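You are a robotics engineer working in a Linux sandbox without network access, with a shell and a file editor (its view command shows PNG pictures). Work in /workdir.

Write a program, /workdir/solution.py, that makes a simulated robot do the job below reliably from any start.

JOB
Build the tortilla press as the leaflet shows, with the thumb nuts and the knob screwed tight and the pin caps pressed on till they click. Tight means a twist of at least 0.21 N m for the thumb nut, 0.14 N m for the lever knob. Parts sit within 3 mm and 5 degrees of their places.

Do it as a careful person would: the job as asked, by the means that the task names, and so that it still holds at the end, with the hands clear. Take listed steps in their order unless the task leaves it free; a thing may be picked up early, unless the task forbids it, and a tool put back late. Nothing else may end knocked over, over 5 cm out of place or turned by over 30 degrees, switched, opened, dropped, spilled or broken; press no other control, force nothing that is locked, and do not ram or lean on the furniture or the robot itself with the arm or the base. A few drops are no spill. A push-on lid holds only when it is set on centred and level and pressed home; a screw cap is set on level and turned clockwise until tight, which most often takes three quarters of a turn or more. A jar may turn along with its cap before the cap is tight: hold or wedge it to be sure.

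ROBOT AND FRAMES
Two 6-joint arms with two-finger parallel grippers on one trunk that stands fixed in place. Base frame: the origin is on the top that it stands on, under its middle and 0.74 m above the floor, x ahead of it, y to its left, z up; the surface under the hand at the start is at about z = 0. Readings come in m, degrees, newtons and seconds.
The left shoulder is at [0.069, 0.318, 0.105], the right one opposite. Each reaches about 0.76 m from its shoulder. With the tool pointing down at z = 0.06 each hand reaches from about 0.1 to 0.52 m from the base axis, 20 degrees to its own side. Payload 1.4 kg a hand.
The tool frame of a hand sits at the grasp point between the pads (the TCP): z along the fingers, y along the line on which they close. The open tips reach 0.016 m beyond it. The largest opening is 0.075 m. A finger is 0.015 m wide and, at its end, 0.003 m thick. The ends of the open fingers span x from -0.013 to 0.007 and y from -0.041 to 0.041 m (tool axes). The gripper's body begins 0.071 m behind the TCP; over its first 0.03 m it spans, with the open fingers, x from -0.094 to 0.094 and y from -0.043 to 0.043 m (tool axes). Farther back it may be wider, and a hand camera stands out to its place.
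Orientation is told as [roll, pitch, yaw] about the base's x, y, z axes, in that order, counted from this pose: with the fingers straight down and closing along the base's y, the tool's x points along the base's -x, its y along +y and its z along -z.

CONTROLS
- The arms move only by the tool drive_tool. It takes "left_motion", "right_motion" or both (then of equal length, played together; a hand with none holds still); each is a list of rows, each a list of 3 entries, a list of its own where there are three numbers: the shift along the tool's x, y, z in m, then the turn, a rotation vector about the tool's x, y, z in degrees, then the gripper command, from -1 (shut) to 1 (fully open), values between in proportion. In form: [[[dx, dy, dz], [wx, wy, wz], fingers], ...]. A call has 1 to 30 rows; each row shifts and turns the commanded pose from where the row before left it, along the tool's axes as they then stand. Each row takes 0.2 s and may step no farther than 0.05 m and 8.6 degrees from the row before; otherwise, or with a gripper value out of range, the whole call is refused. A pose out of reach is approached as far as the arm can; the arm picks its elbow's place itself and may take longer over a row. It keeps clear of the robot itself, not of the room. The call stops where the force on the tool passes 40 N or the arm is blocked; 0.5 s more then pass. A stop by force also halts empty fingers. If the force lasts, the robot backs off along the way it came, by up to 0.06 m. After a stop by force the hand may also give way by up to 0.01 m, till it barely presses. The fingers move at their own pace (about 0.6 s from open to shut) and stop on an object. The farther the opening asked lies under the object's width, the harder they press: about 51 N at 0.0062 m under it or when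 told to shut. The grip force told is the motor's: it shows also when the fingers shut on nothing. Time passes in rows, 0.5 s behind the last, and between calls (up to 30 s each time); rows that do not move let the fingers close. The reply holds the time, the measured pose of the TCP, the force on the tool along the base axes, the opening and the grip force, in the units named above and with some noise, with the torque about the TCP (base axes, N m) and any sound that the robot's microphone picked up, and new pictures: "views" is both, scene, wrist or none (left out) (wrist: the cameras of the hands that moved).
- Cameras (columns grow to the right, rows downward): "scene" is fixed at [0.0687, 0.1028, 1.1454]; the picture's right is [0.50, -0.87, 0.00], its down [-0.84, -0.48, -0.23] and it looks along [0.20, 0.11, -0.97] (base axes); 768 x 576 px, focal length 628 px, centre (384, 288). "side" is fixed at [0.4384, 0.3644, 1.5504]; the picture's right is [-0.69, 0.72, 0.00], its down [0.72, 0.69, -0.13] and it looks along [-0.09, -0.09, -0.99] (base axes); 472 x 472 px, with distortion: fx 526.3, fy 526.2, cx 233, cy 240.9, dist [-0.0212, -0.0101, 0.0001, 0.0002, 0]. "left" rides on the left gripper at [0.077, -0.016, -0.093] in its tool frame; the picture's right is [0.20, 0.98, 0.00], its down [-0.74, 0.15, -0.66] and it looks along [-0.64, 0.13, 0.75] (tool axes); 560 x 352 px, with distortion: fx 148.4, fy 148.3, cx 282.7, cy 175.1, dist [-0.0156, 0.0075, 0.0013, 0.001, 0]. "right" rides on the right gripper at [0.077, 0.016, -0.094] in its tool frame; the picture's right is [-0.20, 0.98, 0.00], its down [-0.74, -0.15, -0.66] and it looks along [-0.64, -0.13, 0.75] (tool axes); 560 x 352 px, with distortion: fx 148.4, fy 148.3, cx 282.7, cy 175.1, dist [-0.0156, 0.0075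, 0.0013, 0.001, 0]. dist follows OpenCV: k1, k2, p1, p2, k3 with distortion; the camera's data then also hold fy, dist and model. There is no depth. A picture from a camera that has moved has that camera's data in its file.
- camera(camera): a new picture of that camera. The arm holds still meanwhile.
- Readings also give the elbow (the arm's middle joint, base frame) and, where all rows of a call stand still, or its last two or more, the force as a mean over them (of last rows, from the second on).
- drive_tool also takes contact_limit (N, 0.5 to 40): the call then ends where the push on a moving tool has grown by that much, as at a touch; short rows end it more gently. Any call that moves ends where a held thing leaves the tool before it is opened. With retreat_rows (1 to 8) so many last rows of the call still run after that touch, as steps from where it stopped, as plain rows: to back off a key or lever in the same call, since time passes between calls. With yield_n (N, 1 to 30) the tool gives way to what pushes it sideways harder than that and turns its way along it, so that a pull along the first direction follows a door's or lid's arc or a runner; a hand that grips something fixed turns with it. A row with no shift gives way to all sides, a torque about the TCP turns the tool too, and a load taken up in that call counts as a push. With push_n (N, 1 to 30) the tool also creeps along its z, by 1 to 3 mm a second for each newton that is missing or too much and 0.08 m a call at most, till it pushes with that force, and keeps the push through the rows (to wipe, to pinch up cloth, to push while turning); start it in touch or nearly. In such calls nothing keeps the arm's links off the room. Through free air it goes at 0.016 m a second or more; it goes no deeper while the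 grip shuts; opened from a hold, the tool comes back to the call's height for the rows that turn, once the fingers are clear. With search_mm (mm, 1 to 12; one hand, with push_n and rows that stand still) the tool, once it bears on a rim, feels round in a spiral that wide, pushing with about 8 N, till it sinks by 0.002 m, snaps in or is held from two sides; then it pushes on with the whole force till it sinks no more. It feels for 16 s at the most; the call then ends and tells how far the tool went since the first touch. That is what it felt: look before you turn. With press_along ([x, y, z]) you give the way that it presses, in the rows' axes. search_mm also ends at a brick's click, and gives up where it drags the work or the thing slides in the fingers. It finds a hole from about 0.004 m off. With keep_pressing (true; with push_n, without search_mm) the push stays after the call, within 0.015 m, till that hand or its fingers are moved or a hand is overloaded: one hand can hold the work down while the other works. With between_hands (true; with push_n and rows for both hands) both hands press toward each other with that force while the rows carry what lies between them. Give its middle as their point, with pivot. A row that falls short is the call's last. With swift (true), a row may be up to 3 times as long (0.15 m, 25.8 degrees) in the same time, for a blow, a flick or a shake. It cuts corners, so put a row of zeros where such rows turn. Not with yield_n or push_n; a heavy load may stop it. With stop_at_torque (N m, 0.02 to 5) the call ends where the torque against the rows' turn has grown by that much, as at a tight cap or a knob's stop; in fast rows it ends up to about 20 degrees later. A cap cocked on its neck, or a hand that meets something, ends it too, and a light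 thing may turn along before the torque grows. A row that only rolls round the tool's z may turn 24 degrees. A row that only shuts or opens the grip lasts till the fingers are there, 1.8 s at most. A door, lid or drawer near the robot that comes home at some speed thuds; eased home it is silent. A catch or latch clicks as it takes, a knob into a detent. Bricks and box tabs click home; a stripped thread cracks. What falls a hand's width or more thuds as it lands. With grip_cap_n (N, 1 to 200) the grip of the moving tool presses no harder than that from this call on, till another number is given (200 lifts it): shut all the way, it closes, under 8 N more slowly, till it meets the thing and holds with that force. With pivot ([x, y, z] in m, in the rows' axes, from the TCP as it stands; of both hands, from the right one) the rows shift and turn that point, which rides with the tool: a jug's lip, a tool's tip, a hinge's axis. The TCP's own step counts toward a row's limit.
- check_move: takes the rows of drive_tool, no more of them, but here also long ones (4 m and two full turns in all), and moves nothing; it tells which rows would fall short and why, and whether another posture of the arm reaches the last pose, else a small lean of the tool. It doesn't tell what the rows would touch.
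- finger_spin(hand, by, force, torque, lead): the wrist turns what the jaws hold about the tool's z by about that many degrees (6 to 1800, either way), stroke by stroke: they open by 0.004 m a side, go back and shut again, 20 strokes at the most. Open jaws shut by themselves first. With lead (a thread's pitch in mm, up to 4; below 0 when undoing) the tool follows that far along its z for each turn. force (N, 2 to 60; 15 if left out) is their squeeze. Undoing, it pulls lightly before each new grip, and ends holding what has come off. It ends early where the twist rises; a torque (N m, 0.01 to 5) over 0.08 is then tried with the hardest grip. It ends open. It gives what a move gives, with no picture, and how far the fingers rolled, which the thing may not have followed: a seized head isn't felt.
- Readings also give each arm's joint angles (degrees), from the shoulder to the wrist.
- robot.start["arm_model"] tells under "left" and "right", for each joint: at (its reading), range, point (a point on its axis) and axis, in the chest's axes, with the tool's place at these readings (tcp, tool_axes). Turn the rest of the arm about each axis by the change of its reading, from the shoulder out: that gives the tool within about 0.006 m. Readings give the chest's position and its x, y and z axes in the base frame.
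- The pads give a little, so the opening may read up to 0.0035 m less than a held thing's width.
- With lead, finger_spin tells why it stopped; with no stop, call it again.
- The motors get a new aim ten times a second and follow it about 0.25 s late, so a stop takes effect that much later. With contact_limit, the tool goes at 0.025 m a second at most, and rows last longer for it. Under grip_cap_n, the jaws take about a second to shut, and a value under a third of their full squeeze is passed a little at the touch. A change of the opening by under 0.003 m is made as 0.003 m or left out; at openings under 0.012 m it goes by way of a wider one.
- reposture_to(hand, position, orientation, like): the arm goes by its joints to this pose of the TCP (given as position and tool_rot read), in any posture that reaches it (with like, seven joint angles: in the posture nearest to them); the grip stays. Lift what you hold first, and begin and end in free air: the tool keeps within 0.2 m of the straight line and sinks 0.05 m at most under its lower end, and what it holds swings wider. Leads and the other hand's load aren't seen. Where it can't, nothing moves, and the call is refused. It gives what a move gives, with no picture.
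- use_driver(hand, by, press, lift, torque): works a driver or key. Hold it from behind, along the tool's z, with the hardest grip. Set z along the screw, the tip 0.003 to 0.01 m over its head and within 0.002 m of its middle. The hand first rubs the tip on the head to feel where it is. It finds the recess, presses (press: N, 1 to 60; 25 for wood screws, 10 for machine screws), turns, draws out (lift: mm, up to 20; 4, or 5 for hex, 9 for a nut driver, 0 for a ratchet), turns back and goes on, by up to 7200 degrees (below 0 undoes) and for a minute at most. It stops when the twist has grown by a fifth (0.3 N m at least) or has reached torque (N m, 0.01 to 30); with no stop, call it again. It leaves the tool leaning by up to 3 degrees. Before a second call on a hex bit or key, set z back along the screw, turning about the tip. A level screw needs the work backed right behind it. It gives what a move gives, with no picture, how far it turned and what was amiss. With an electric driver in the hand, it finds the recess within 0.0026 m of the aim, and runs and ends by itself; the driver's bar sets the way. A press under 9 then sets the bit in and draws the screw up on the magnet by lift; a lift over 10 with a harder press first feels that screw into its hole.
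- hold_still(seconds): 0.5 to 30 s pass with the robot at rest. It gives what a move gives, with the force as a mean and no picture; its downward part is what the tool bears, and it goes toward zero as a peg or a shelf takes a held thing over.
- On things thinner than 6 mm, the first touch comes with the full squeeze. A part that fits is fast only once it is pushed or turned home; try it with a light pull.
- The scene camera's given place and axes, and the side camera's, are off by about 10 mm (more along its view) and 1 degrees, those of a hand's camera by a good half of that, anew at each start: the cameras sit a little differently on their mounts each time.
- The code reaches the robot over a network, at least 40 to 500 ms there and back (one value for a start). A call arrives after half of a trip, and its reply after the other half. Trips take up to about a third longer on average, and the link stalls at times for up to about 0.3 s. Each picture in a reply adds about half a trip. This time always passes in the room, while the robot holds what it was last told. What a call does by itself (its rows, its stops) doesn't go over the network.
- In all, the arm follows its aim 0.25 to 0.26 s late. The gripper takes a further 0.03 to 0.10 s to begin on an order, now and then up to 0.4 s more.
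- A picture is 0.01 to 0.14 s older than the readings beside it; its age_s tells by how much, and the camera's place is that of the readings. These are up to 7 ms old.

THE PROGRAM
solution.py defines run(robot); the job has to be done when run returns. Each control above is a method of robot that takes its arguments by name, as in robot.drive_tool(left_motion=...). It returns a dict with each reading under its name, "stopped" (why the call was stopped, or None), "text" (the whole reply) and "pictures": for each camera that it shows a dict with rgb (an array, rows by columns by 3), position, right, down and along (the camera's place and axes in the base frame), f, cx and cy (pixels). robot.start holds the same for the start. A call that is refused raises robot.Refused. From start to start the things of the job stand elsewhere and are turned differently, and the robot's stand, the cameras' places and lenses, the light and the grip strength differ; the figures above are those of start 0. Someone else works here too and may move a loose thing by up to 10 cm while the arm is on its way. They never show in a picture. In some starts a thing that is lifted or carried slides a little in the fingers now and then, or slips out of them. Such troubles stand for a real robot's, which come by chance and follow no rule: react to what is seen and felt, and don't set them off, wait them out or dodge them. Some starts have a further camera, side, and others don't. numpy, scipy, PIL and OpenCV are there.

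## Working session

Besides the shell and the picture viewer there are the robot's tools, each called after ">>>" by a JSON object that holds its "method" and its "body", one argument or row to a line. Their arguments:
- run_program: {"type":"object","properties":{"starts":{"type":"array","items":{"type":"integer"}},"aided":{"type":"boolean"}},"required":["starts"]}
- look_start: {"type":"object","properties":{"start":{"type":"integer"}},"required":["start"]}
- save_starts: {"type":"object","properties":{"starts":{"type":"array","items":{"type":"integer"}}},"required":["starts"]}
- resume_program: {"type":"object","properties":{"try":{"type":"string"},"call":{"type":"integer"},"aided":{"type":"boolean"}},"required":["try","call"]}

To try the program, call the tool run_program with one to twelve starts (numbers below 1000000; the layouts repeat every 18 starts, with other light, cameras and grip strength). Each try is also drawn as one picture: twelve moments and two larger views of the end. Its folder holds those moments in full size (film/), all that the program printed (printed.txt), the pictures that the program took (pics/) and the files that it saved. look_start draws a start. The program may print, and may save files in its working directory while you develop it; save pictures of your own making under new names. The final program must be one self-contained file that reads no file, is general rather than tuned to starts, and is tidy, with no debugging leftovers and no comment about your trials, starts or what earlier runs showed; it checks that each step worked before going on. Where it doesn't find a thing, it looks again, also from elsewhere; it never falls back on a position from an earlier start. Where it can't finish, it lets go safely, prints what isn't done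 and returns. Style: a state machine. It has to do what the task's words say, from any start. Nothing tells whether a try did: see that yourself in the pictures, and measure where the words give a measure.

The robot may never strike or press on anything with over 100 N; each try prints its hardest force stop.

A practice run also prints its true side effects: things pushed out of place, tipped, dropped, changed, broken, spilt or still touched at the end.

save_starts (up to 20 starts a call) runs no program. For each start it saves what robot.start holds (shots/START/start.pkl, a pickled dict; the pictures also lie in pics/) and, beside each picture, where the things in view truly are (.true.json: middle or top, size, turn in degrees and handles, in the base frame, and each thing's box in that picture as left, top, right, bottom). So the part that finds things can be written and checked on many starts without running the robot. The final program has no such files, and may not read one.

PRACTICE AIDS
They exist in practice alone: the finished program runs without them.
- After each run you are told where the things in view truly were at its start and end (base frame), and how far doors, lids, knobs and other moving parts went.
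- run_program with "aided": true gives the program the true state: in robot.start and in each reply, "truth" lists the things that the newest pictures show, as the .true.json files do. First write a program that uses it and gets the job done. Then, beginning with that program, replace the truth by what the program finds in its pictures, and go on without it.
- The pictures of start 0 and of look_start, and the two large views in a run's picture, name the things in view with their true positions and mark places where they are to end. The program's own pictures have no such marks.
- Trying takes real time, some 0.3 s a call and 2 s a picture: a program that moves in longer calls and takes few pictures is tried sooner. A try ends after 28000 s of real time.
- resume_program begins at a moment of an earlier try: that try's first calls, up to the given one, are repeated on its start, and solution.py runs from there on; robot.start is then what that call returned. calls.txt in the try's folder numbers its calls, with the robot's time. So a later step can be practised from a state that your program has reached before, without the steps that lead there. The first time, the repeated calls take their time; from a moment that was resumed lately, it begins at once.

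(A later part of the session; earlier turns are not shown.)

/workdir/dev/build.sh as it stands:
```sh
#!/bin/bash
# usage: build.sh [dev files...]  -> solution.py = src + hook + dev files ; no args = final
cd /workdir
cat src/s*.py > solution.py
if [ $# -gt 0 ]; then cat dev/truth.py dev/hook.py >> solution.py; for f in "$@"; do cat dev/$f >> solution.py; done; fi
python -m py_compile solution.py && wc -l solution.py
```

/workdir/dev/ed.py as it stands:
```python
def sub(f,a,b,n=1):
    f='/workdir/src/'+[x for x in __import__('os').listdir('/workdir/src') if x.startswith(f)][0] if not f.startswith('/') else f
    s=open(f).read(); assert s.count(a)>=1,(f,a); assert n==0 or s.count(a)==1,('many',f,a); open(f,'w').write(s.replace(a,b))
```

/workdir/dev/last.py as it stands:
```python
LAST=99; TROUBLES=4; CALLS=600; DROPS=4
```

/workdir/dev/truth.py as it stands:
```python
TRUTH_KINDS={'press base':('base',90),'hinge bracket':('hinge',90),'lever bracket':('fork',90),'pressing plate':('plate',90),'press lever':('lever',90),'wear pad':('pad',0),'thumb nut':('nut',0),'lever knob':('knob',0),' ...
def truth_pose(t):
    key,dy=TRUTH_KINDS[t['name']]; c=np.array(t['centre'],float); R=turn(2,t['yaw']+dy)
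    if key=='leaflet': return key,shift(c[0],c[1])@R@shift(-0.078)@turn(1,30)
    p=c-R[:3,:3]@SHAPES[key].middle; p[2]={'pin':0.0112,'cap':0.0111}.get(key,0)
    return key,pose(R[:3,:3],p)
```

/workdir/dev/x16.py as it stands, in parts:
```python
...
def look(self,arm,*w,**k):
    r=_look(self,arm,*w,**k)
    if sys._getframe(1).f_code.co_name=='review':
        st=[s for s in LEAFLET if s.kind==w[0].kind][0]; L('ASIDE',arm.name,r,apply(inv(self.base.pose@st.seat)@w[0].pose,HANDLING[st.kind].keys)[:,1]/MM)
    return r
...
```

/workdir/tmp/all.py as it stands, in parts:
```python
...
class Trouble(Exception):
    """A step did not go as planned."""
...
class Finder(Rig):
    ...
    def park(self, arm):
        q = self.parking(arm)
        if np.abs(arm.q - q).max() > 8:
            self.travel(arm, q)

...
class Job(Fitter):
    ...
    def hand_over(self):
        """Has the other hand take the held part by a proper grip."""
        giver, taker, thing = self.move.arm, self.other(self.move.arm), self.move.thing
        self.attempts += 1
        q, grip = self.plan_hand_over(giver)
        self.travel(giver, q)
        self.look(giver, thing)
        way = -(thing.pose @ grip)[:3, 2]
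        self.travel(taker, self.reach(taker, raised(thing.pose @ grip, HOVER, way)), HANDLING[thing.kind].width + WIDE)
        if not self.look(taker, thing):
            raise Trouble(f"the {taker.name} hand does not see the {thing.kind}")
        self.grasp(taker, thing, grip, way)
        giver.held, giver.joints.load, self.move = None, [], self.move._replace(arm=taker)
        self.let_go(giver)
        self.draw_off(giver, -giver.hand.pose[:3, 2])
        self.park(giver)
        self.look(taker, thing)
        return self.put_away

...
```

View /workdir/tmp/a.png

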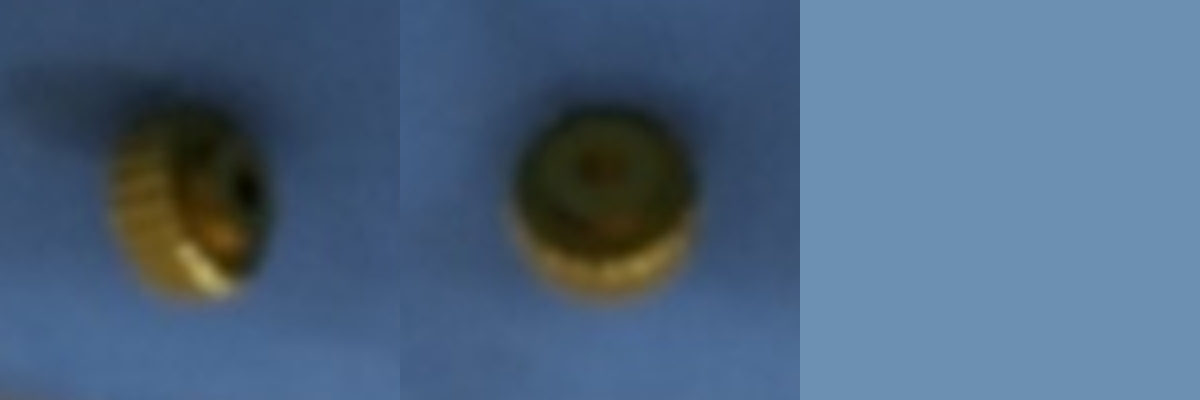

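```bash
cd /workdir; cat src/s10* src/s11*
```

```text
# ---------------------------------------------------------------------------------------------
# Choosing hands, grips and places
# ---------------------------------------------------------------------------------------------

HOVER = 0.035
WIDE, NARROW = 0.014, 0.007
STROKE_STEP = 12
SNAP_FORCE = 18.0
FURTHER_RELAY = 12.0

# grip: the hand in the thing's frame. way: along which it leaves. place: where the thing goes.
Move = namedtuple("Move", "cost arm thing grip way place is_relay")
Strokes = namedtuple("Strokes", "cost arm axis grip sweep")
Options = namedtuple("Options", "poses ways costs")


def cheapest(poses, ways, costs):
    """Keeps the cheapest option in each row."""
    rows, best = np.arange(len(costs)), costs.argmin(1)
    return Options(poses[rows, best], np.broadcast_to(ways, costs.shape + (3,))[rows, best], costs[rows, best])


def yielding(arm, qs, way):
    """A cost for how far the aims must lie beyond the hand to press along way."""
    aims = qs + joint_torques(qs, [(6, PINCH, way * SNAP_FORCE)]) * (1 / NM_PER_DEGREE + arm.joints.sag)
    lead = norm((chain(aims)[-1] - chain(qs)[-1])[:, :3, 3])
    return 2 * (lead / 0.1) ** 2 + 5 * ramp(arm.slack(aims), 2, -4)


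class Planner(Finder):
    def room(self, arm, opening, without, alone=False):
        """An empty hand's space with the other arm parked, or left out."""
        space, other = self.space(arm, opening, without, carrying=False), self.other(arm)
        space.other = None if alone else other.balls(self.parking(other), FULL_OPENING)
        return space

    def rate_picks(self, arm, thing, T, ask=False, tumbled=False):
        """For each grip, the best way to take a thing lying at T: from above, or about along the fingers."""
        how = HANDLING[thing.kind]
        space = self.room(arm, how.width + WIDE, [] if tumbled else [thing])
        grips, extras = map(np.array, zip(*(TUMBLED_GRIPS[thing.kind] if tumbled else how.grips)))
        poses = T @ how.turns @ grips[:, None]
        backs = unit(np.maximum(-poses[..., :3, 2], (-1, -1, 0.65)))
        poses, ways = np.concatenate([poses, poses], 1), np.concatenate([np.broadcast_to(Z, backs.shape), backs], 1)
        costs = space.rate(poses, ways, HOVER) + 2 * (1 - ways[..., 2])
        if ask:
            costs[self.barred(space, poses, ways, costs + extras[:, None])] = np.inf
        return cheapest(poses, ways, costs)

    def barred(self, space, poses, ways, costs):
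        """Which picks to drop: those near an arm's foot, but for a few that the robot says it allows."""
        arm, near, allowed = space.arm, np.isfinite(costs), 0
        qs = arm.solve(raised(poses[near][:, None], (HOVER, HOVER / 2, 0), ways[near][:, None]))
        near[near.copy()] = np.minimum(space.zone_gap(qs[:, 0]), space.zone_gap(qs[:, -1])) < 0.022
        worth = near & (costs < costs[~near].min(initial=np.inf))
        for i in np.argsort(np.where(worth, costs, np.inf), None)[:min(worth.sum(), 30)]:
            i = np.unravel_index(i, costs.shape)
            for each in self.arms:
                self.park(each)
            if abs(arm.opening - space.opening) > 1 * MM:
                self.set_fingers(arm, space.opening)
            outward = unit(min(((poses[i] - mount)[:3, 3] * (1, 1, 0) for mount in MOUNTS.values()), key=norm))
            hover, grip = arm.solve(raised(raised(poses[i], (HOVER, 0), ways[i]), -0.003, outward))
            outside = space.nudged(hover, outward * 0.08)
            stations = [arm.q, OVERLOOK + SWIVEL * outside[0] / 2, outside]
            if self.permits(arm, [*np.linspace(*stations[:2], 8)[1:], *np.linspace(*stations[1:], 8)[1:], hover, grip]):
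                near[i], allowed = False, allowed + 1
                if allowed == 4:
                    break
        return near

    def rate_puts(self, arm, thing, T, pin=None):
        """For each grip, the best way to bring a thing to T.

        A close fit needs a bent elbow, and a cap the other hand on its pin.
        """
        how = HANDLING[thing.kind]
        poses, way = T @ how.seat_turns @ grip_poses(thing.kind)[:, None], T[:3, :3] @ how.way
        costs = self.room(arm, how.width + NARROW, [thing], pin).rate(poses, way, how.travel)
        good = np.isfinite(costs)
        if thing.kind in SWIVELLING:
            elbows = np.minimum(*(arm.solve(raised(poses[good], height))[:, 2] for height in (0, how.travel)))
            costs[good] += 8 * ramp(elbows, -35, -62) ** 2
        if pin:
            costs[good] += self.rate_pairs(arm, poses[good], pin)[1].min(0, initial=np.inf)
        return cheapest(poses, way, costs)

    def rate_holds(self, arm, thing):
        """The ways to take hold of a pin's head or a cap where it sits."""
        space = self.room(arm, HANDLING[thing.kind].width + WIDE, [thing], alone=True)
        poses = thing.pose @ ANY_ROLL @ np.array([grip.pose for grip in HOLDS[thing.kind]])[:, None]
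        costs = space.rate(poses, -poses[..., :3, 2], HOVER)
        return poses[np.isfinite(costs)], costs[np.isfinite(costs)]

    def rate_pairs(self, arm, poses, pin):
        """The other hand's holds on a pin, and the cost of each with each of this hand's poses at the cap."""
        other, way = self.other(arm), pin.pose[:3, 1]
        if not len(poses) or arm.side * way[1] > 0:
            return [], np.zeros((0, len(poses)))
        holds, costs = self.rate_holds(other, pin)
        if not len(holds):
            return [], np.zeros((0, len(poses)))
        qs, other_qs = arm.solve(poses), other.solve(holds)
        balls, (others, radii) = arm.balls(qs, 0.03), other.balls(other_qs, 0.03)
        gaps = np.array([ball_clearance(*balls, centres, radii) for centres in others])
        costs = (costs + yielding(other, other_qs, -way))[:, None] + yielding(arm, qs, way)
        return holds, np.where(gaps > 0.004, costs + 3 * ramp(gaps, 0.025, 0) ** 2, np.inf)

    def plan_move(self, things, T, pin=None):
        """The best move of one of things to T, or else to a place from which it can go on to T."""
        puts = {arm: self.rate_puts(arm, things[0], T, pin) for arm in self.arms}
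        picks = {(thing, arm): self.rate_picks(arm, thing, thing.pose, ask=True) for thing in things for arm in self.arms}
        move = min((self.join(arm, thing, picks[thing, arm], puts[arm]) for thing, arm in picks),
                   key=lambda move: move.cost)
        if move.cost > 4 + min(options.costs.min() for options in puts.values()):
            for thing in things:
                relay = self.plan_relay(thing, {arm: picks[thing, arm] for arm in self.arms}, puts)
                move = relay if relay and relay.cost + 2 < move.cost else move
        if move.cost > 100:
            raise Trouble(f"no grip takes the {things[0].kind} to its place")
        return move

    def join(self, arm, thing, picks, puts):
        costs = picks.costs + puts.costs + grip_costs(thing.kind)
        i = costs.argmin()
        grip = inv(thing.pose) @ picks.poses[i]
        return Move(costs[i], arm, thing, grip, picks.ways[i], puts.poses[i] @ inv(grip), False)

    def plan_regrip(self, thing):
        """The best grip on a part where it sits."""
        picks = {arm: self.rate_picks(arm, thing, thing.pose) for arm in self.arms}
        move = min((self.join(arm, thing, picks[arm], picks[arm]) for arm in self.arms), key=lambda move: move.cost)
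        if move.cost > 100:
            raise Trouble(f"no hand can take the {thing.kind} again")
        return move

    def vacant_spots(self, thing):
        """Poses at which a thing could lie on the table, and how far from everything else."""
        cells = grid(np.arange(80) * 0.01, np.arange(-100, 100) * 0.01, [0.005])
        gaps = np.minimum((self.walls - cells @ WALL_WAYS.T).min(1), cells[:, 0])
        for shape, T in [(t.shape, t.pose) for t in self.things if t is not thing] + [(STAND, np.eye(4))]:
            for height in (0, 0.03):
                gaps = np.minimum(gaps, shape_distance(shape, apply(inv(T), cells + Z * height)))
        random = np.random.default_rng(len(self.belief.frames) + int(self.reply["t"]))
        spots = stands(random.uniform((0.05, -0.7, 0), (0.62, 0.7, 360), (12000, 3))) @ GUISES[thing.kind][0].lying
        body = grid(*(np.linspace(a, b, 2 + int((b - a) / 0.02)) for a, b in zip(thing.shape.low[:2], thing.shape.high)), [0])
        i, j = np.moveaxis(np.rint(apply(spots, body)[..., :2] / 0.01).astype(int), -1, 0)
        room = gaps.reshape(80, 200)[np.clip(i, 0, 79), np.clip(j + 100, 0, 199)].min(1)
        return spots[room > 0.015], room[room > 0.015]

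    def plan_relay(self, thing, picks, puts):
        """A move to a free place on the table, where some hand can take the thing anew."""
        spots, room = self.vacant_spots(thing)
        puts = {arm: options._replace(costs=np.minimum(options.costs, options.costs.min() + FURTHER_RELAY))
                for arm, options in puts.items()}
        turns = HANDLING[thing.kind].turns
        poses = turns[turns[:, 2, 2] > 0.99][::1 + len(turns) // 12] @ grip_poses(thing.kind)[:, None]
        spots, room = (values[:300000 // poses[..., 0, 0].size] for values in (spots, room))
        first, second = [], []
        for arm in self.arms:
            into, tools = inv(arm.foot.pose), spots[:, None, None] @ poses
            slack = np.minimum(*(arm.slack(unchain(into @ shift(z=z) @ tools) - arm.joints.offsets) for z in (0, HOVER)))
            costs = 2 * ramp(slack.max(2), 12, 0) ** 2 + 1e3 * (slack.max(2) < 3) + grip_costs(thing.kind)
            first.append((costs + picks[arm].costs).min(1))
            second.append((costs + puts[arm].costs).min(1))
        extras = 2 * ramp(room, 0.045, 0.01) ** 2 + 2 * norm(spots[:, :3, 3] - thing.centre)
        hopes = np.min(first, 0) + np.min(second, 0) + extras
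        best = None
        for i in np.argsort(hopes)[:25]:
            if hopes[i] > (best.cost - 0.7 if best else 100):
                break
            there = {arm: self.rate_picks(arm, thing, spots[i]) for arm in self.arms}
            move = min((self.join(arm, thing, picks[arm], there[arm]) for arm in self.arms), key=lambda m: m.cost)
            cost = move.cost + extras[i] + min(self.join(arm, thing, there[arm], puts[arm]).cost for arm in self.arms)
            if cost < (best.cost if best else 100):
                best = move._replace(cost=cost, is_relay=True)
        return best

    def plan_set_down(self, arm):
        """The move that puts what a hand holds upright on a free place near by, if there is one."""
        thing, how = arm.held, HANDLING[arm.held.kind]
        spots, room = self.vacant_spots(thing)
        costs = 2 * ramp(room, 0.045, 0.01) ** 2 + 5 * norm(spots[:, :3, 3] - thing.centre)
        poses = spots[:, None] @ how.turns[::1 + len(how.turns) // 12] @ inv(thing.local)
        costs = np.where((arm.slack(arm.solve(poses)) > 8) & (poses[..., 2, 2] < -0.4), costs[:, None], np.inf)
        likeliest = costs.argsort(None)[:300]
        poses, costs = poses.reshape(-1, 4, 4)[likeliest], costs.ravel()[likeliest]
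        costs += self.room(arm, how.width + WIDE, [thing]).rate(poses, Z, HOVER)
        if np.isfinite(costs).any():
            return Move(costs.min(), arm, thing, inv(thing.local), Z, poses[costs.argmin()] @ thing.local, True)
        return None

    def plan_righting(self, thing):
        """The best grip on a part that has tumbled."""
        moves = []
        for arm in self.arms:
            poses, ways, costs = self.rate_picks(arm, thing, thing.pose, ask=True, tumbled=True)
            costs = costs + 2 * (1 + poses[:, 2, 2]) + [grip.cost for grip in TUMBLED_GRIPS[thing.kind]]
            i = costs.argmin()
            moves.append(Move(costs[i], arm, thing, inv(thing.pose) @ poses[i], ways[i], thing.pose, True))
        move = min(moves, key=lambda move: move.cost)
        if move.cost > 100:
            raise Trouble(f"no hand can take the tumbled {thing.kind}")
        return move

    def plan_hand_over(self, arm):
        """A posture in which a hand offers its part, and the grip by which the other hand can take it there."""
        thing, other, how = arm.held, self.other(arm), HANDLING[arm.held.kind]
        random, poses = np.random.default_rng(int(self.reply["t"])), np.tile(shift(), (6000, 1, 1))
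        poses[:, :3, :3] = Rotation.from_quat(random.normal(size=(len(poses), 4))).as_matrix()
        poses[:, :3, 3] = random.uniform((0.22, -0.12, 0.12), (0.45, 0.12, 0.26), (len(poses), 3))
        qs = arm.solve(poses)
        qs = qs[arm.slack(qs) > 10][:300]
        qs = qs[self.space(arm).clearance(qs) > 0.03]
        grips = how.turns @ grip_poses(thing.kind)[:, None]
        in_reach = other.slack(other.solve((arm.frames(qs)[-1] @ thing.local)[:, None, None] @ grips)) > 8
        plans = []
        for q in qs[np.argsort(-in_reach.sum((1, 2)))[:40]]:
            with arm.supposing(q):
                poses, space = thing.pose @ grips, self.space(other, how.width + WIDE, [thing])
                costs = space.rate(poses, -poses[..., :3, 2], HOVER) + 3 * grip_costs(thing.kind)[:, None]
                plans.append((costs.min(), q, grips.reshape(-1, 4, 4)[costs.argmin()]))
        cost, q, grip = min(plans, key=lambda plan: plan[0], default=(np.inf, None, None))
        if cost > 100:
            raise Trouble(f"the hands cannot pass the {thing.kind} over")
        return q, grip

    def plan_strokes(self, thing, T):
        """The hand and grip that can turn a part at its seat T farthest in one stroke."""
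        plans = []
        for arm in self.arms:
            axes, grips = T @ turn(2, -np.arange(0, 360, STROKE_STEP)), grip_poses(thing.kind)
            space = self.room(arm, HANDLING[thing.kind].width + WIDE, [thing])
            poses = axes @ grips[:, None]
            costs = space.rate(poses, Z, 0.02)
            costs[np.isfinite(costs)] += 3 * (space.zone_gap(arm.solve(poses[np.isfinite(costs)])) < 0.02)
            for limit, extra in ((2.6, 0), (6, 10)):
                runs = np.stack([np.roll(costs < limit, -k, 1) for k in range(len(axes))], -1).cumprod(-1).sum(-1)
                for grip, run, cost in zip(grips, runs, grip_costs(thing.kind)):
                    sweep = min(run.max() - 1, 15) * STROKE_STEP
                    if sweep > 0:
                        start = (run.argmax() + (run.max() - 1 - sweep // STROKE_STEP) // 2) % len(axes)
                        plans.append(Strokes(200 / sweep + cost + extra, arm, axes[start], grip, sweep))
        if not plans:
            raise Trouble(f"no hand can turn the {thing.kind}")
        return min(plans, key=lambda plan: plan.cost)


# ---------------------------------------------------------------------------------------------
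# Picking, placing, pressing and screwing
# ---------------------------------------------------------------------------------------------

FULL_GRIP, LIGHT_GRIP = 200, {"nut": 25, "knob": 19}
SEATED, TIGHT = 0.17, {"nut": 0.3, "knob": 0.2}
WIGGLE = (0.4, -0.4, 0.4, -0.4, 0.4, -0.4, 0.35, -0.25, 0.12, 0)
LEAD, HARDEST_PUSH = 0.012, 6


class Hands(Planner):
    def drive(self, plans, **options):
        stopped = super().drive(plans, **options)
        for arm in self.arms:
            if arm.held and arm.width < (min(HANDLING[arm.held.kind].widths) - 8) * MM:
                thing = self.unload(arm, None)
                self.forget(thing)
                raise Trouble(f"the {thing.kind} slipped out of the fingers")
        return stopped

    def feel(self, arm, thing):
        """Checks that the shut fingers have the thing between them."""
        misses = arm.width / MM - np.array(HANDLING[thing.kind].widths)
        if not np.any((misses > -5) & (misses < 3)):
            raise Trouble(f"the fingers closed to {arm.width:.4f} m on the {thing.kind}")

    def unload(self, arm, parent):
        thing, arm.held, arm.joints.load = arm.held, None, []
        thing.hand_to(parent)
        return thing

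    def close_in(self, arm, thing, grip, way, distance):
        """From that far off along way, looks once more and brings the open fingers round a thing."""
        self.settle(arm, raised(thing.pose @ grip, 0.8 * distance, way), 2 * MM, tries=2)
        self.look(arm, thing)
        if self.slide(arm, raised(thing.pose @ grip, 0.003, way)):
            raise Trouble(f"the hand met something on its way to the {thing.kind}")
        self.settle(arm, thing.pose @ grip, 1 * MM, tries=3)

    def squeeze(self, arm, thing):
        if self.drive({arm: [(arm.aim, SHUT)] * 2}, grip_cap_n=FULL_GRIP):
            raise Trouble("the fingers were stopped")
        if arm.width < (min(HANDLING[thing.kind].widths) - 12) * MM and thing is not self.other(arm).held:
            self.forget(thing)
        self.feel(arm, thing)

    def grasp(self, arm, thing, grip, way):
        """Takes a thing into the hand, from the hover over it."""
        self.close_in(arm, thing, grip, way, HOVER)
        self.squeeze(arm, thing)
        slip = untwist(inv(arm.hand.pose) @ thing.pose @ grip) * (1, 0, 1, 0, 1, 0)
        thing.put(arm.hand, twist(slip) @ inv(squared(grip)), spread(0.01, 0.01))
        thing.blur(thing.looseness((0.8, 0.3, 0.6), (0.7, 1.5, 0.7), arm.hand.pose @ shift(z=0.008)))
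        centre = apply(thing.local, CENTRES_OF_MASS.get(thing.kind, thing.shape.middle))
        arm.held, arm.joints.load = thing, [(6, centre, MASSES[thing.kind] * GRAVITY)]
        thing.lie, thing.lie_proofs = 0, None

    def take_hold(self, arm, thing, grip):
        """Grips a pin's head or a cap where it sits."""
        way = -(thing.pose @ grip)[:3, 2]
        thing.blur(spread((0.3, 3, 0.3), (0.5, 5, 0.5)))
        self.travel(arm, self.reach(arm, raised(thing.pose @ grip, HOVER, way)), HANDLING[thing.kind].width + WIDE)
        self.look(arm, thing, thing.parent)
        self.close_in(arm, thing, grip, way, HOVER)
        self.squeeze(arm, thing)

    def let_go(self, arm, parent=None):
        """Eases off and opens the fingers a little."""
        if arm.held:
            self.unload(arm, parent)
        plan = self.rows_through(arm, [arm.q], 0.01)
        aim = plan[-1][0]
        self.drive({arm: plan + [(aim, arm.opening)] + [(aim, min(arm.width + NARROW + 1 * MM, FULL_OPENING))] * 2})

    def draw_off(self, arm, way):
        """Moves straight out along way or, where that is cramped, along the way with the most room and headroom."""
        aside = [unit(ring(disc(1, corners=8), slope)) for slope in (1, 0.15)]
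        ways = np.vstack([way, Z, -arm.hand.pose[:3, 2], *aside])
        poses = raised(arm.hand.pose, np.linspace(0, HOVER, 8)[1:], ways[:, None])
        qs = arm.solve(np.concatenate([poses, raised(poses[:, -1:], 0.03)], 1))
        reached = np.cumprod(arm.slack(qs) > 0, 1) > 0
        scores = np.full(reached.shape, -1 * MM)
        scores[reached] = np.minimum(self.space(arm).clearance(qs[reached]), 2 * MM)
        best = (scores[:, :-1].sum(1) + 0.05 * scores[:, -1] + 6 * MM * (np.arange(len(ways)) == 0)).argmax()
        if reached[best, 0] and self.slide(arm, poses[best][reached[best, :-1]][-1]):
            raise Trouble(f"the {arm.name} hand did not come free")

    def holding_at(self, arm, T):
        return T @ inv(arm.held.local)

    def align(self, arm, viewers, anchor, seat, *guides):
        """Looks and corrects until the held part stands at seat in anchor's frame."""
        for _ in range(4):
            for viewer in viewers:
                self.look(viewer, arm.held, anchor, *guides)
            T = self.holding_at(arm, anchor.pose @ seat)
            if self.miss(arm, T) < 0.7 * MM:
                return
            self.settle(arm, T, 0.7 * MM, tries=3)

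    def wiggle_to(self, arm, T, push=None):
        """Goes over to a pose near by under a fading wiggle; may push with a force as well."""
        q = self.reach(arm, T)
        shares = np.minimum(np.arange(1, len(WIGGLE) + 1) / 6, 1)
        aims = arm.aim + np.outer(shares, arm.command(q, push) - arm.aim) + np.outer(WIGGLE, quiet_dither(q))
        return self.drive({arm: [(aim, arm.opening) for aim in aims]})

    def short_of(self, arm, T, way):
        """How far the held part's keys have yet to go along way until the hand is at T."""
        keys = apply(arm.held.local, HANDLING[arm.held.kind].keys)
        return ((apply(T, keys) - apply(arm.hand.pose, keys)) @ way).max()

    def work_in(self, arm, T, way, rim):
        """Works the held part along way until the hand is at T; tells how far short it stays.

        Stuck on the rim, which lies that far before T, it taps round about; past it, it pushes harder.
        What the other hand gives way, if it holds the counterpart, is not counted as gained.
        """
        other, key = self.other(arm), apply(arm.held.local, HANDLING[arm.held.kind].keys[0])
        taps, stood = list(T @ arm.held.local @ TAPS[arm.held.kind] @ inv(arm.held.local)), other.hand.pose

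        def still_to_go():
            return self.short_of(arm, T, way) + (other.hand.pose - stood)[:3, 3] @ way

        force, short = 0.0, still_to_go()
        while short > 1 * MM:
            aimed = max(short - LEAD, 0 if arm.held.kind in SWIVELLING else -0.002)
            if self.wiggle_to(arm, raised(T, aimed, -way), force * way):
                break
            before, short = short, still_to_go()
            on_rim = short > rim - max(0.0025, rim / 7)
            if before - short > 0.003 and short - aimed < 0.0055:
                force = max(force - 1, 0)
            elif short < 0.0025 or (on_rim and not taps) or (force == HARDEST_PUSH and before - short < 1 * MM):
                break
            elif on_rim:
                lag = apply(T, key) - apply(arm.hand.pose, key)
                T, force = raised(taps.pop(0), 0.6, np.clip(lag - way * (lag @ way), -0.003, 0.003)), 0.0
                self.wiggle_to(arm, raised(T, max(rim, short) + 0.003, -way))
                short = still_to_go()
            else:
                force = min(force + 1.5, HARDEST_PUSH)
        return short

    def press_together(self, pushes):
        """Pushes each hand along its way, harder and harder, until a snap is heard."""
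        postures, snaps = {arm: arm.q for arm in pushes}, self.snaps

        def lean_in(force, rows):
            aims = {arm: arm.command(postures[arm], way * force) for arm, way in pushes.items()}
            rows = max(rows, *(int(np.abs(aims[arm] - arm.aim).sum() / 6) + 1 for arm in pushes))
            shares = np.r_[np.arange(1, rows + 1) / rows, 1, 1]
            return self.drive({arm: [(arm.aim + (aims[arm] - arm.aim) * share, arm.opening) for share in shares]
                               for arm in pushes})

        for force in (5, 10, 13, 15, 17, 19, 21):
            if lean_in(force, 4) or self.snaps > snaps:
                break
        lean_in(0, 8)

    def swing(self, arm, axis, grip, start, end, stride):
        """The aims that turn the hand about the z of axis from one angle to another."""
        angles = np.linspace(start, end, 1 + max(1, int(np.ceil(abs(end - start) / stride))))[1:]
        return [arm.command(q) for q in self.reach(arm, axis @ turn(2, angles) @ grip)]

    def stroke(self, arm, thing, axis, grip, sweep, slowly):
        """Grips and turns clockwise; tells whether the torque rose, and the pose that it turned axis to.

        A quick stroke grips so lightly that the fingers slip before the thread can strip.
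        """
        if slowly:
            sweep, stride, options = min(sweep, 56), 2, dict(stop_at_torque=TIGHT[thing.kind], grip_cap_n=FULL_GRIP)
        else:
            stride, options = 15, dict(stop_at_torque=SEATED, grip_cap_n=LIGHT_GRIP[thing.kind], swift=True)
        aims = [arm.aim] + self.swing(arm, axis, grip, 0, -sweep, stride)
        stopped = self.drive({arm: [(aim, SHUT) for aim in aims]}, **options)
        self.feel(arm, thing)
        return "torque" in (stopped or ""), inv(axis) @ arm.hand.pose @ inv(grip)

    def swing_back(self, arm, thing, axis, grip, angle, lead):
        """Opens and turns back, aiming ahead by lead for the joints' friction; gives the lead for next time."""
        aims = [arm.aim] * 2 + [aim + lead for aim in self.swing(arm, axis, grip, -angle, 0, 18)]
        if self.drive({arm: [(aim, HANDLING[thing.kind].width + WIDE) for aim in aims]}, swift=True):
            raise Trouble(f"the hand met something round the {thing.kind}")
        return np.clip(lead + 0.7 * (self.reach(arm, axis @ grip) - arm.q), -STICTION, STICTION)
```

```bash
cd /workdir/dev; export OMP_NUM_THREADS=1; python3 - <<'E'
from ed import *
sub('s12','''        if not self.look(taker, thing):
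            raise Trouble(f"the {taker.name} hand does not see the {thing.kind}")
''','''        if not self.look(taker, thing):
            if not self.move.is_relay:
                raise Trouble(f"the {taker.name} hand does not see the {thing.kind}")
            self.park(taker)
            return self.set_down
''')
sub('s12','''"""Has the other hand take the held part by a proper grip."""''','''"""Has the other hand take the held part by a proper grip; if it cannot make it out, the part goes back."""''')
E
echo "LAST=99; TROUBLES=8; CALLS=1400" > last.py; bash build.sh last.py x16.py; cat hook.py | head -70; cat x16.py; rm -rf ../tmp/src_048; cp -r ../src ../tmp/src_048; df -h /workdir | tail -1
```

```text
3170 solution.py

# ======================= development hook =======================
import os,sys,pickle,time,glob
np.set_printoptions(precision=2,suppress=True,linewidth=200)
_LOG=open('log.txt','w') if 'runs' in os.getcwd() else sys.stdout
DEV=dict(calls=0,pic=0,last=None,im=None,t=0)
def L(*a):
    print(f"[{DEV['calls']} {DEV['t']:.0f}s]",*a,file=_LOG); _LOG.flush()
def mmdeg(T): d=untwist(T); return np.r_[d[:3]/MM,d[3:]/DEG]
_call=Rig.call
def call(self,control,**kw):
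    DEV['calls']+=1
    p0=[a.hand.pose for a in self.arms]; r=_call(self,control,**kw); DEV['t']=r['t']
    if 'views' in kw:
        i=int('right_motion' in kw); a=self.arms[i]; _save_view(self,a.name,r); L('picture',a.name,f'crept {apart(p0[i],a.hand.pose)[0]/MM:.1f}',r['stopped'] or '')
    else:
        s=control
        for a in self.arms:
            if a.name+'_motion' in kw or kw.get('hand')==a.name:
                s+=f" {a.name[0]} n={len(kw.get(a.name+'_motion',[]))} p={a.hand.pose[:3,3]/MM} lag={(a.as_read(a.q)[:3,3]-a.as_read(a.aim-(a.command(a.q)-a.q))[:3,3])/MM} dq={a.q-a.aim} F={r[a.name+'_wrist_force']} M={r[a.name+'_wrist_torque']} w={a.width/MM:.1f}/{r[a.name+'_finger_force']}"
                with open('joints.txt','a') as f: print(a.name,len(kw.get(a.name+'_motion',[])),-sum(f[2][2] for f in a.joints.load)/9.81,int(a.aim_known),*a.q,*a.aim,*r[a.name+'_wrist_force'],*r[a.name+'_wrist_torque'],file=f)
        extra=[l for l in r['text'].split('\n') if not l.startswith(('left_','right_','left joints allow','right joints allow','t:','chest','stops so far'))]
        L(s,{k:v for k,v in kw.items() if 'motion' not in k and control!='reposture_to'} or '',r['stopped'] or '',' | '.join(extra)[:300])
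    return r
Rig.call=call
def _save_view(self,camera,r):
    with open(f"view{DEV['calls']:04d}.pkl",'wb') as f: pickle.dump(dict(camera=camera,data={k:v for k,v in r['pictures'][camera].items() if k!='rgb'},truth=r.get('truth'),arms={a.name:(a.q,a.width,a.camera.pose,a.hand.pose,a.held and self.things.index(a.held)) for a in self.arms},things=[(t.kind,t.pose,t.parent is not None) for t in self.things]),f)
    DEV['truth']=r.get('truth')
def picture(self,camera):
    DEV['calls']+=1; r=self.robot.camera(camera=camera); _save_view(self,camera,r); return Picture(r['pictures'][camera])
Rig.picture=picture
def _flush():
    if DEV['im'] is not None: cv2.imwrite(DEV['name'],DEV['im'][...,::-1],[cv2.IMWRITE_JPEG_QUALITY,88])
_observe=Rig.observe
_fit_shape=fit_shape
def fit_shape(*a):
    f=_fit_shape(*a); DEV.setdefault('fits',[]).append(f); DEV['args']=a; return f
def observe(self,picture,viewer,thing,*a,**k):
    before=inv(viewer.pose)@thing.pose; t0=time.process_time(); DEV['fits']=[]
    fit=_observe(self,picture,viewer,thing,*a,**k); raw=fit or DEV['fits'][0]; _,shape,_,_,hidden=DEV['args']
    T=inv(viewer.pose)@thing.pose
    if DEV['last'] is not picture:
        DEV['last']=picture; DEV['im']=cv2.resize(picture.rgb,None,fx=2,fy=2,interpolation=cv2.INTER_CUBIC); DEV['name']=f"ov{DEV['calls']:04d}_{picture.size[0]}.jpg"
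    U=T if fit or not raw else before@twist(raw.offset)
    i,_=picture.outline(shape,U,hidden,gap=2)
    for u in picture.project(apply(U,shape.rounded(i,inv(U)[:3,3]))): cv2.circle(DEV['im'],(int((u[0]*2+.5)*8),int((u[1]*2+.5)*8)),5,(0,255,0) if fit else (255,0,255),-1,cv2.LINE_AA,3)
    _flush()
    P=self.belief.relation(viewer,thing)[2]
    L('   see',thing.kind,('OK' if fit is DEV['fits'][0] else 'MOVED') if fit else 'NO',' '.join(f'{r.score:.2f}/{r.size:.0f}' if r else '-' for r in DEV['fits']),'d',mmdeg(inv(before)@U).round(1),'sd',np.sqrt(np.diag(P))/np.r_[[MM]*3,[DEG]*3],f'{time.process_time()-t0:.2f}s')
    return fit
Rig.observe=observe
def _aided_things(rig,leaflet=None):
    for t in rig.robot.start['truth']:
        k,T=truth_pose(t)
        if k!='leaflet': add_thing(rig,k,T)
    if leaflet: add_thing(rig,'leaflet',shift(*leaflet[:2])@turn(2,leaflet[2])@shift(-0.0965)@turn(1,27),8)
def add_thing(rig,k,T,mm=2):
    th=Thing(rig.belief,k,T,spread(0.01,0.01)); th.blur(th.looseness((mm,mm,0.15),(0.05,0.05,mm*0.6))); rig.things.append(th); return th
def truth_report(rig,*kinds):
    for t in rig.reply.get('truth',[]):
        k,T=truth_pose(t)
        if k in kinds: L('TRUTH',{a:b for a,b in t.items() if a not in('box',)})
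class _P(pickle.Pickler):
    def persistent_id(self,o):
        if o is DEV.get('robot'): return 'robot'
        if isinstance(o,type) and globals().get(o.__name__) is o and o.__module__==__name__: return 'class:'+o.__name__
        return None
class _U(pickle.Unpickler):
    def persistent_load(self,i): return DEV['robot'] if i=='robot' else globals()[i[6:]]
def checkpoint(obj,rig,tag=''):
# whole job with checkpoints at each tick_off / survey end
def _wrap(name):
    f=getattr(Job,name)
    def g(self):
        L('STATE',name,self.step.name); t0=time.process_time()
        try: r=f(self)
        except Trouble as e:
            L('TROUBLE',e); DEV['troubles']=DEV.get('troubles',0)+1
            if DEV['troubles']>=TROUBLES: L('ABORT'); checkpoint(self,self,'abort'); return None
            raise
        if DEV['calls']>CALLS: L('ABORT calls'); return None
        if name=='choose': m=self.move; L('MOVE',m.arm.name,round(m.cost,2),'relay' if m.is_relay else '',m.thing.centre/MM,'way',m.way,'grip',mmdeg(m.grip).round(0),f'{time.process_time()-t0:.1f}s')
        if name in('tick_off','survey','set_down','tighten') or (name=='fit' and self.step.kind in SCREWED+('cap',)): checkpoint(self,self,f'{name} done={self.done}')
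        if name=='finish': self.picture('scene'); [self.picture(a.name) for a in self.arms]
        if name=='tick_off' and self.done>=LAST: return None
        return r
    setattr(Job,name,g)
for _n in 'survey tick_off choose fetch put_away hand_over set_down fit refit tighten press review recover finish give_up'.split(): _wrap(_n)
def _after(cls,name,report):
    f=getattr(cls,name)
    def g(self,*a,**k):
        t0=time.process_time(); r=f(self,*a,**k); report(self,r,time.process_time()-t0,*a,**k); return r
    setattr(cls,name,g)
_after(Finder,'watch',lambda s,r,t,arm,*a,**k:L('WATCH',arm.name,r,(inv(s.base.pose)@arm.camera.pose)[:3,3]/MM,f'{t:.1f}s'))
_after(Hands,'short_of',lambda s,r,t,arm,T,way:L('WORK',round(r/MM,1),mmdeg(inv(T@arm.held.local)@arm.held.pose)))
_after(Hands,'work_in',lambda s,r,t,*a:L('SHORT',round(r/MM,1)))
_after(Fitter,'screw',lambda s,r,t,th,arm,ax,g,sw:L('SCREWED',arm.name,sw,'lean',round(np.degrees(np.arccos(-g[2,2])))))
_after(Hands,'stroke',lambda s,r,t,arm,th,*a:L('STROKE',a[-1],r[0],round(heading(r[1])),r[1][:3,3]/MM,'left',round(s.thread_left(th)/MM,1)))
_after(Fitter,'take_again',lambda s,r,t,thing,*a:L('RETAKEN',thing.kind))
_after(Finder,'tell_lie',lambda s,r,t,p,v,th:L('LIE',r,th.kind,th.lie,th.lie_proofs,'el',round(np.degrees(np.arcsin(unit(v.pose[:3,3]-th.centre)[2]))),'d',round(norm(v.pose[:3,3]-th.centre)/MM),f'{t:.1f}s'))
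_sits=sits
def sits(thing,T,above=0.0):
    r=_sits(thing,T,above); k=HANDLING[thing.kind].keys; who=sys._getframe(1).f_code.co_name
    if who in('insert','check_seat') or not r: L('SITS',who,r,round(norm(apply(inv(T)@thing.pose,k)-k).max()/MM,1),mmdeg(inv(T)@thing.pose))
    return r
_look=Finder.look
def look(self,arm,*w,**k):
    r=_look(self,arm,*w,**k)
    if sys._getframe(1).f_code.co_name=='review':
        st=[s for s in LEAFLET if s.kind==w[0].kind][0]; L('ASIDE',arm.name,r,apply(inv(self.base.pose@st.seat)@w[0].pose,HANDLING[st.kind].keys)[:,1]/MM)
    return r
Finder.look=look
def run(robot):
    job=restore(robot)
    if job is None: job=Job(robot); state=job.survey
    else:
        if 'base' not in vars(job):
            job.base=job.fitted['base']; job.snaps=0; job.tight=False
            for n,a in(('wear pad','plate'),('knob','lever')):
                if n in job.fitted: job.fitted[n].hand_to(job.fitted[a])
        job.attempts=0; state=job.next_step; vars(job).setdefault('upset',{globals().get('FORGET')})
        for t in job.loose(globals().get('FORGET')): job.forget(t)
        if job.done==len(LEAFLET): job.done-=1; job.tight=True
    try: job.run(state)
    except Exception:
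        import traceback; traceback.print_exc(file=_LOG); _LOG.flush(); raise
/dev/vda        252G   18G   64G  22% /
```

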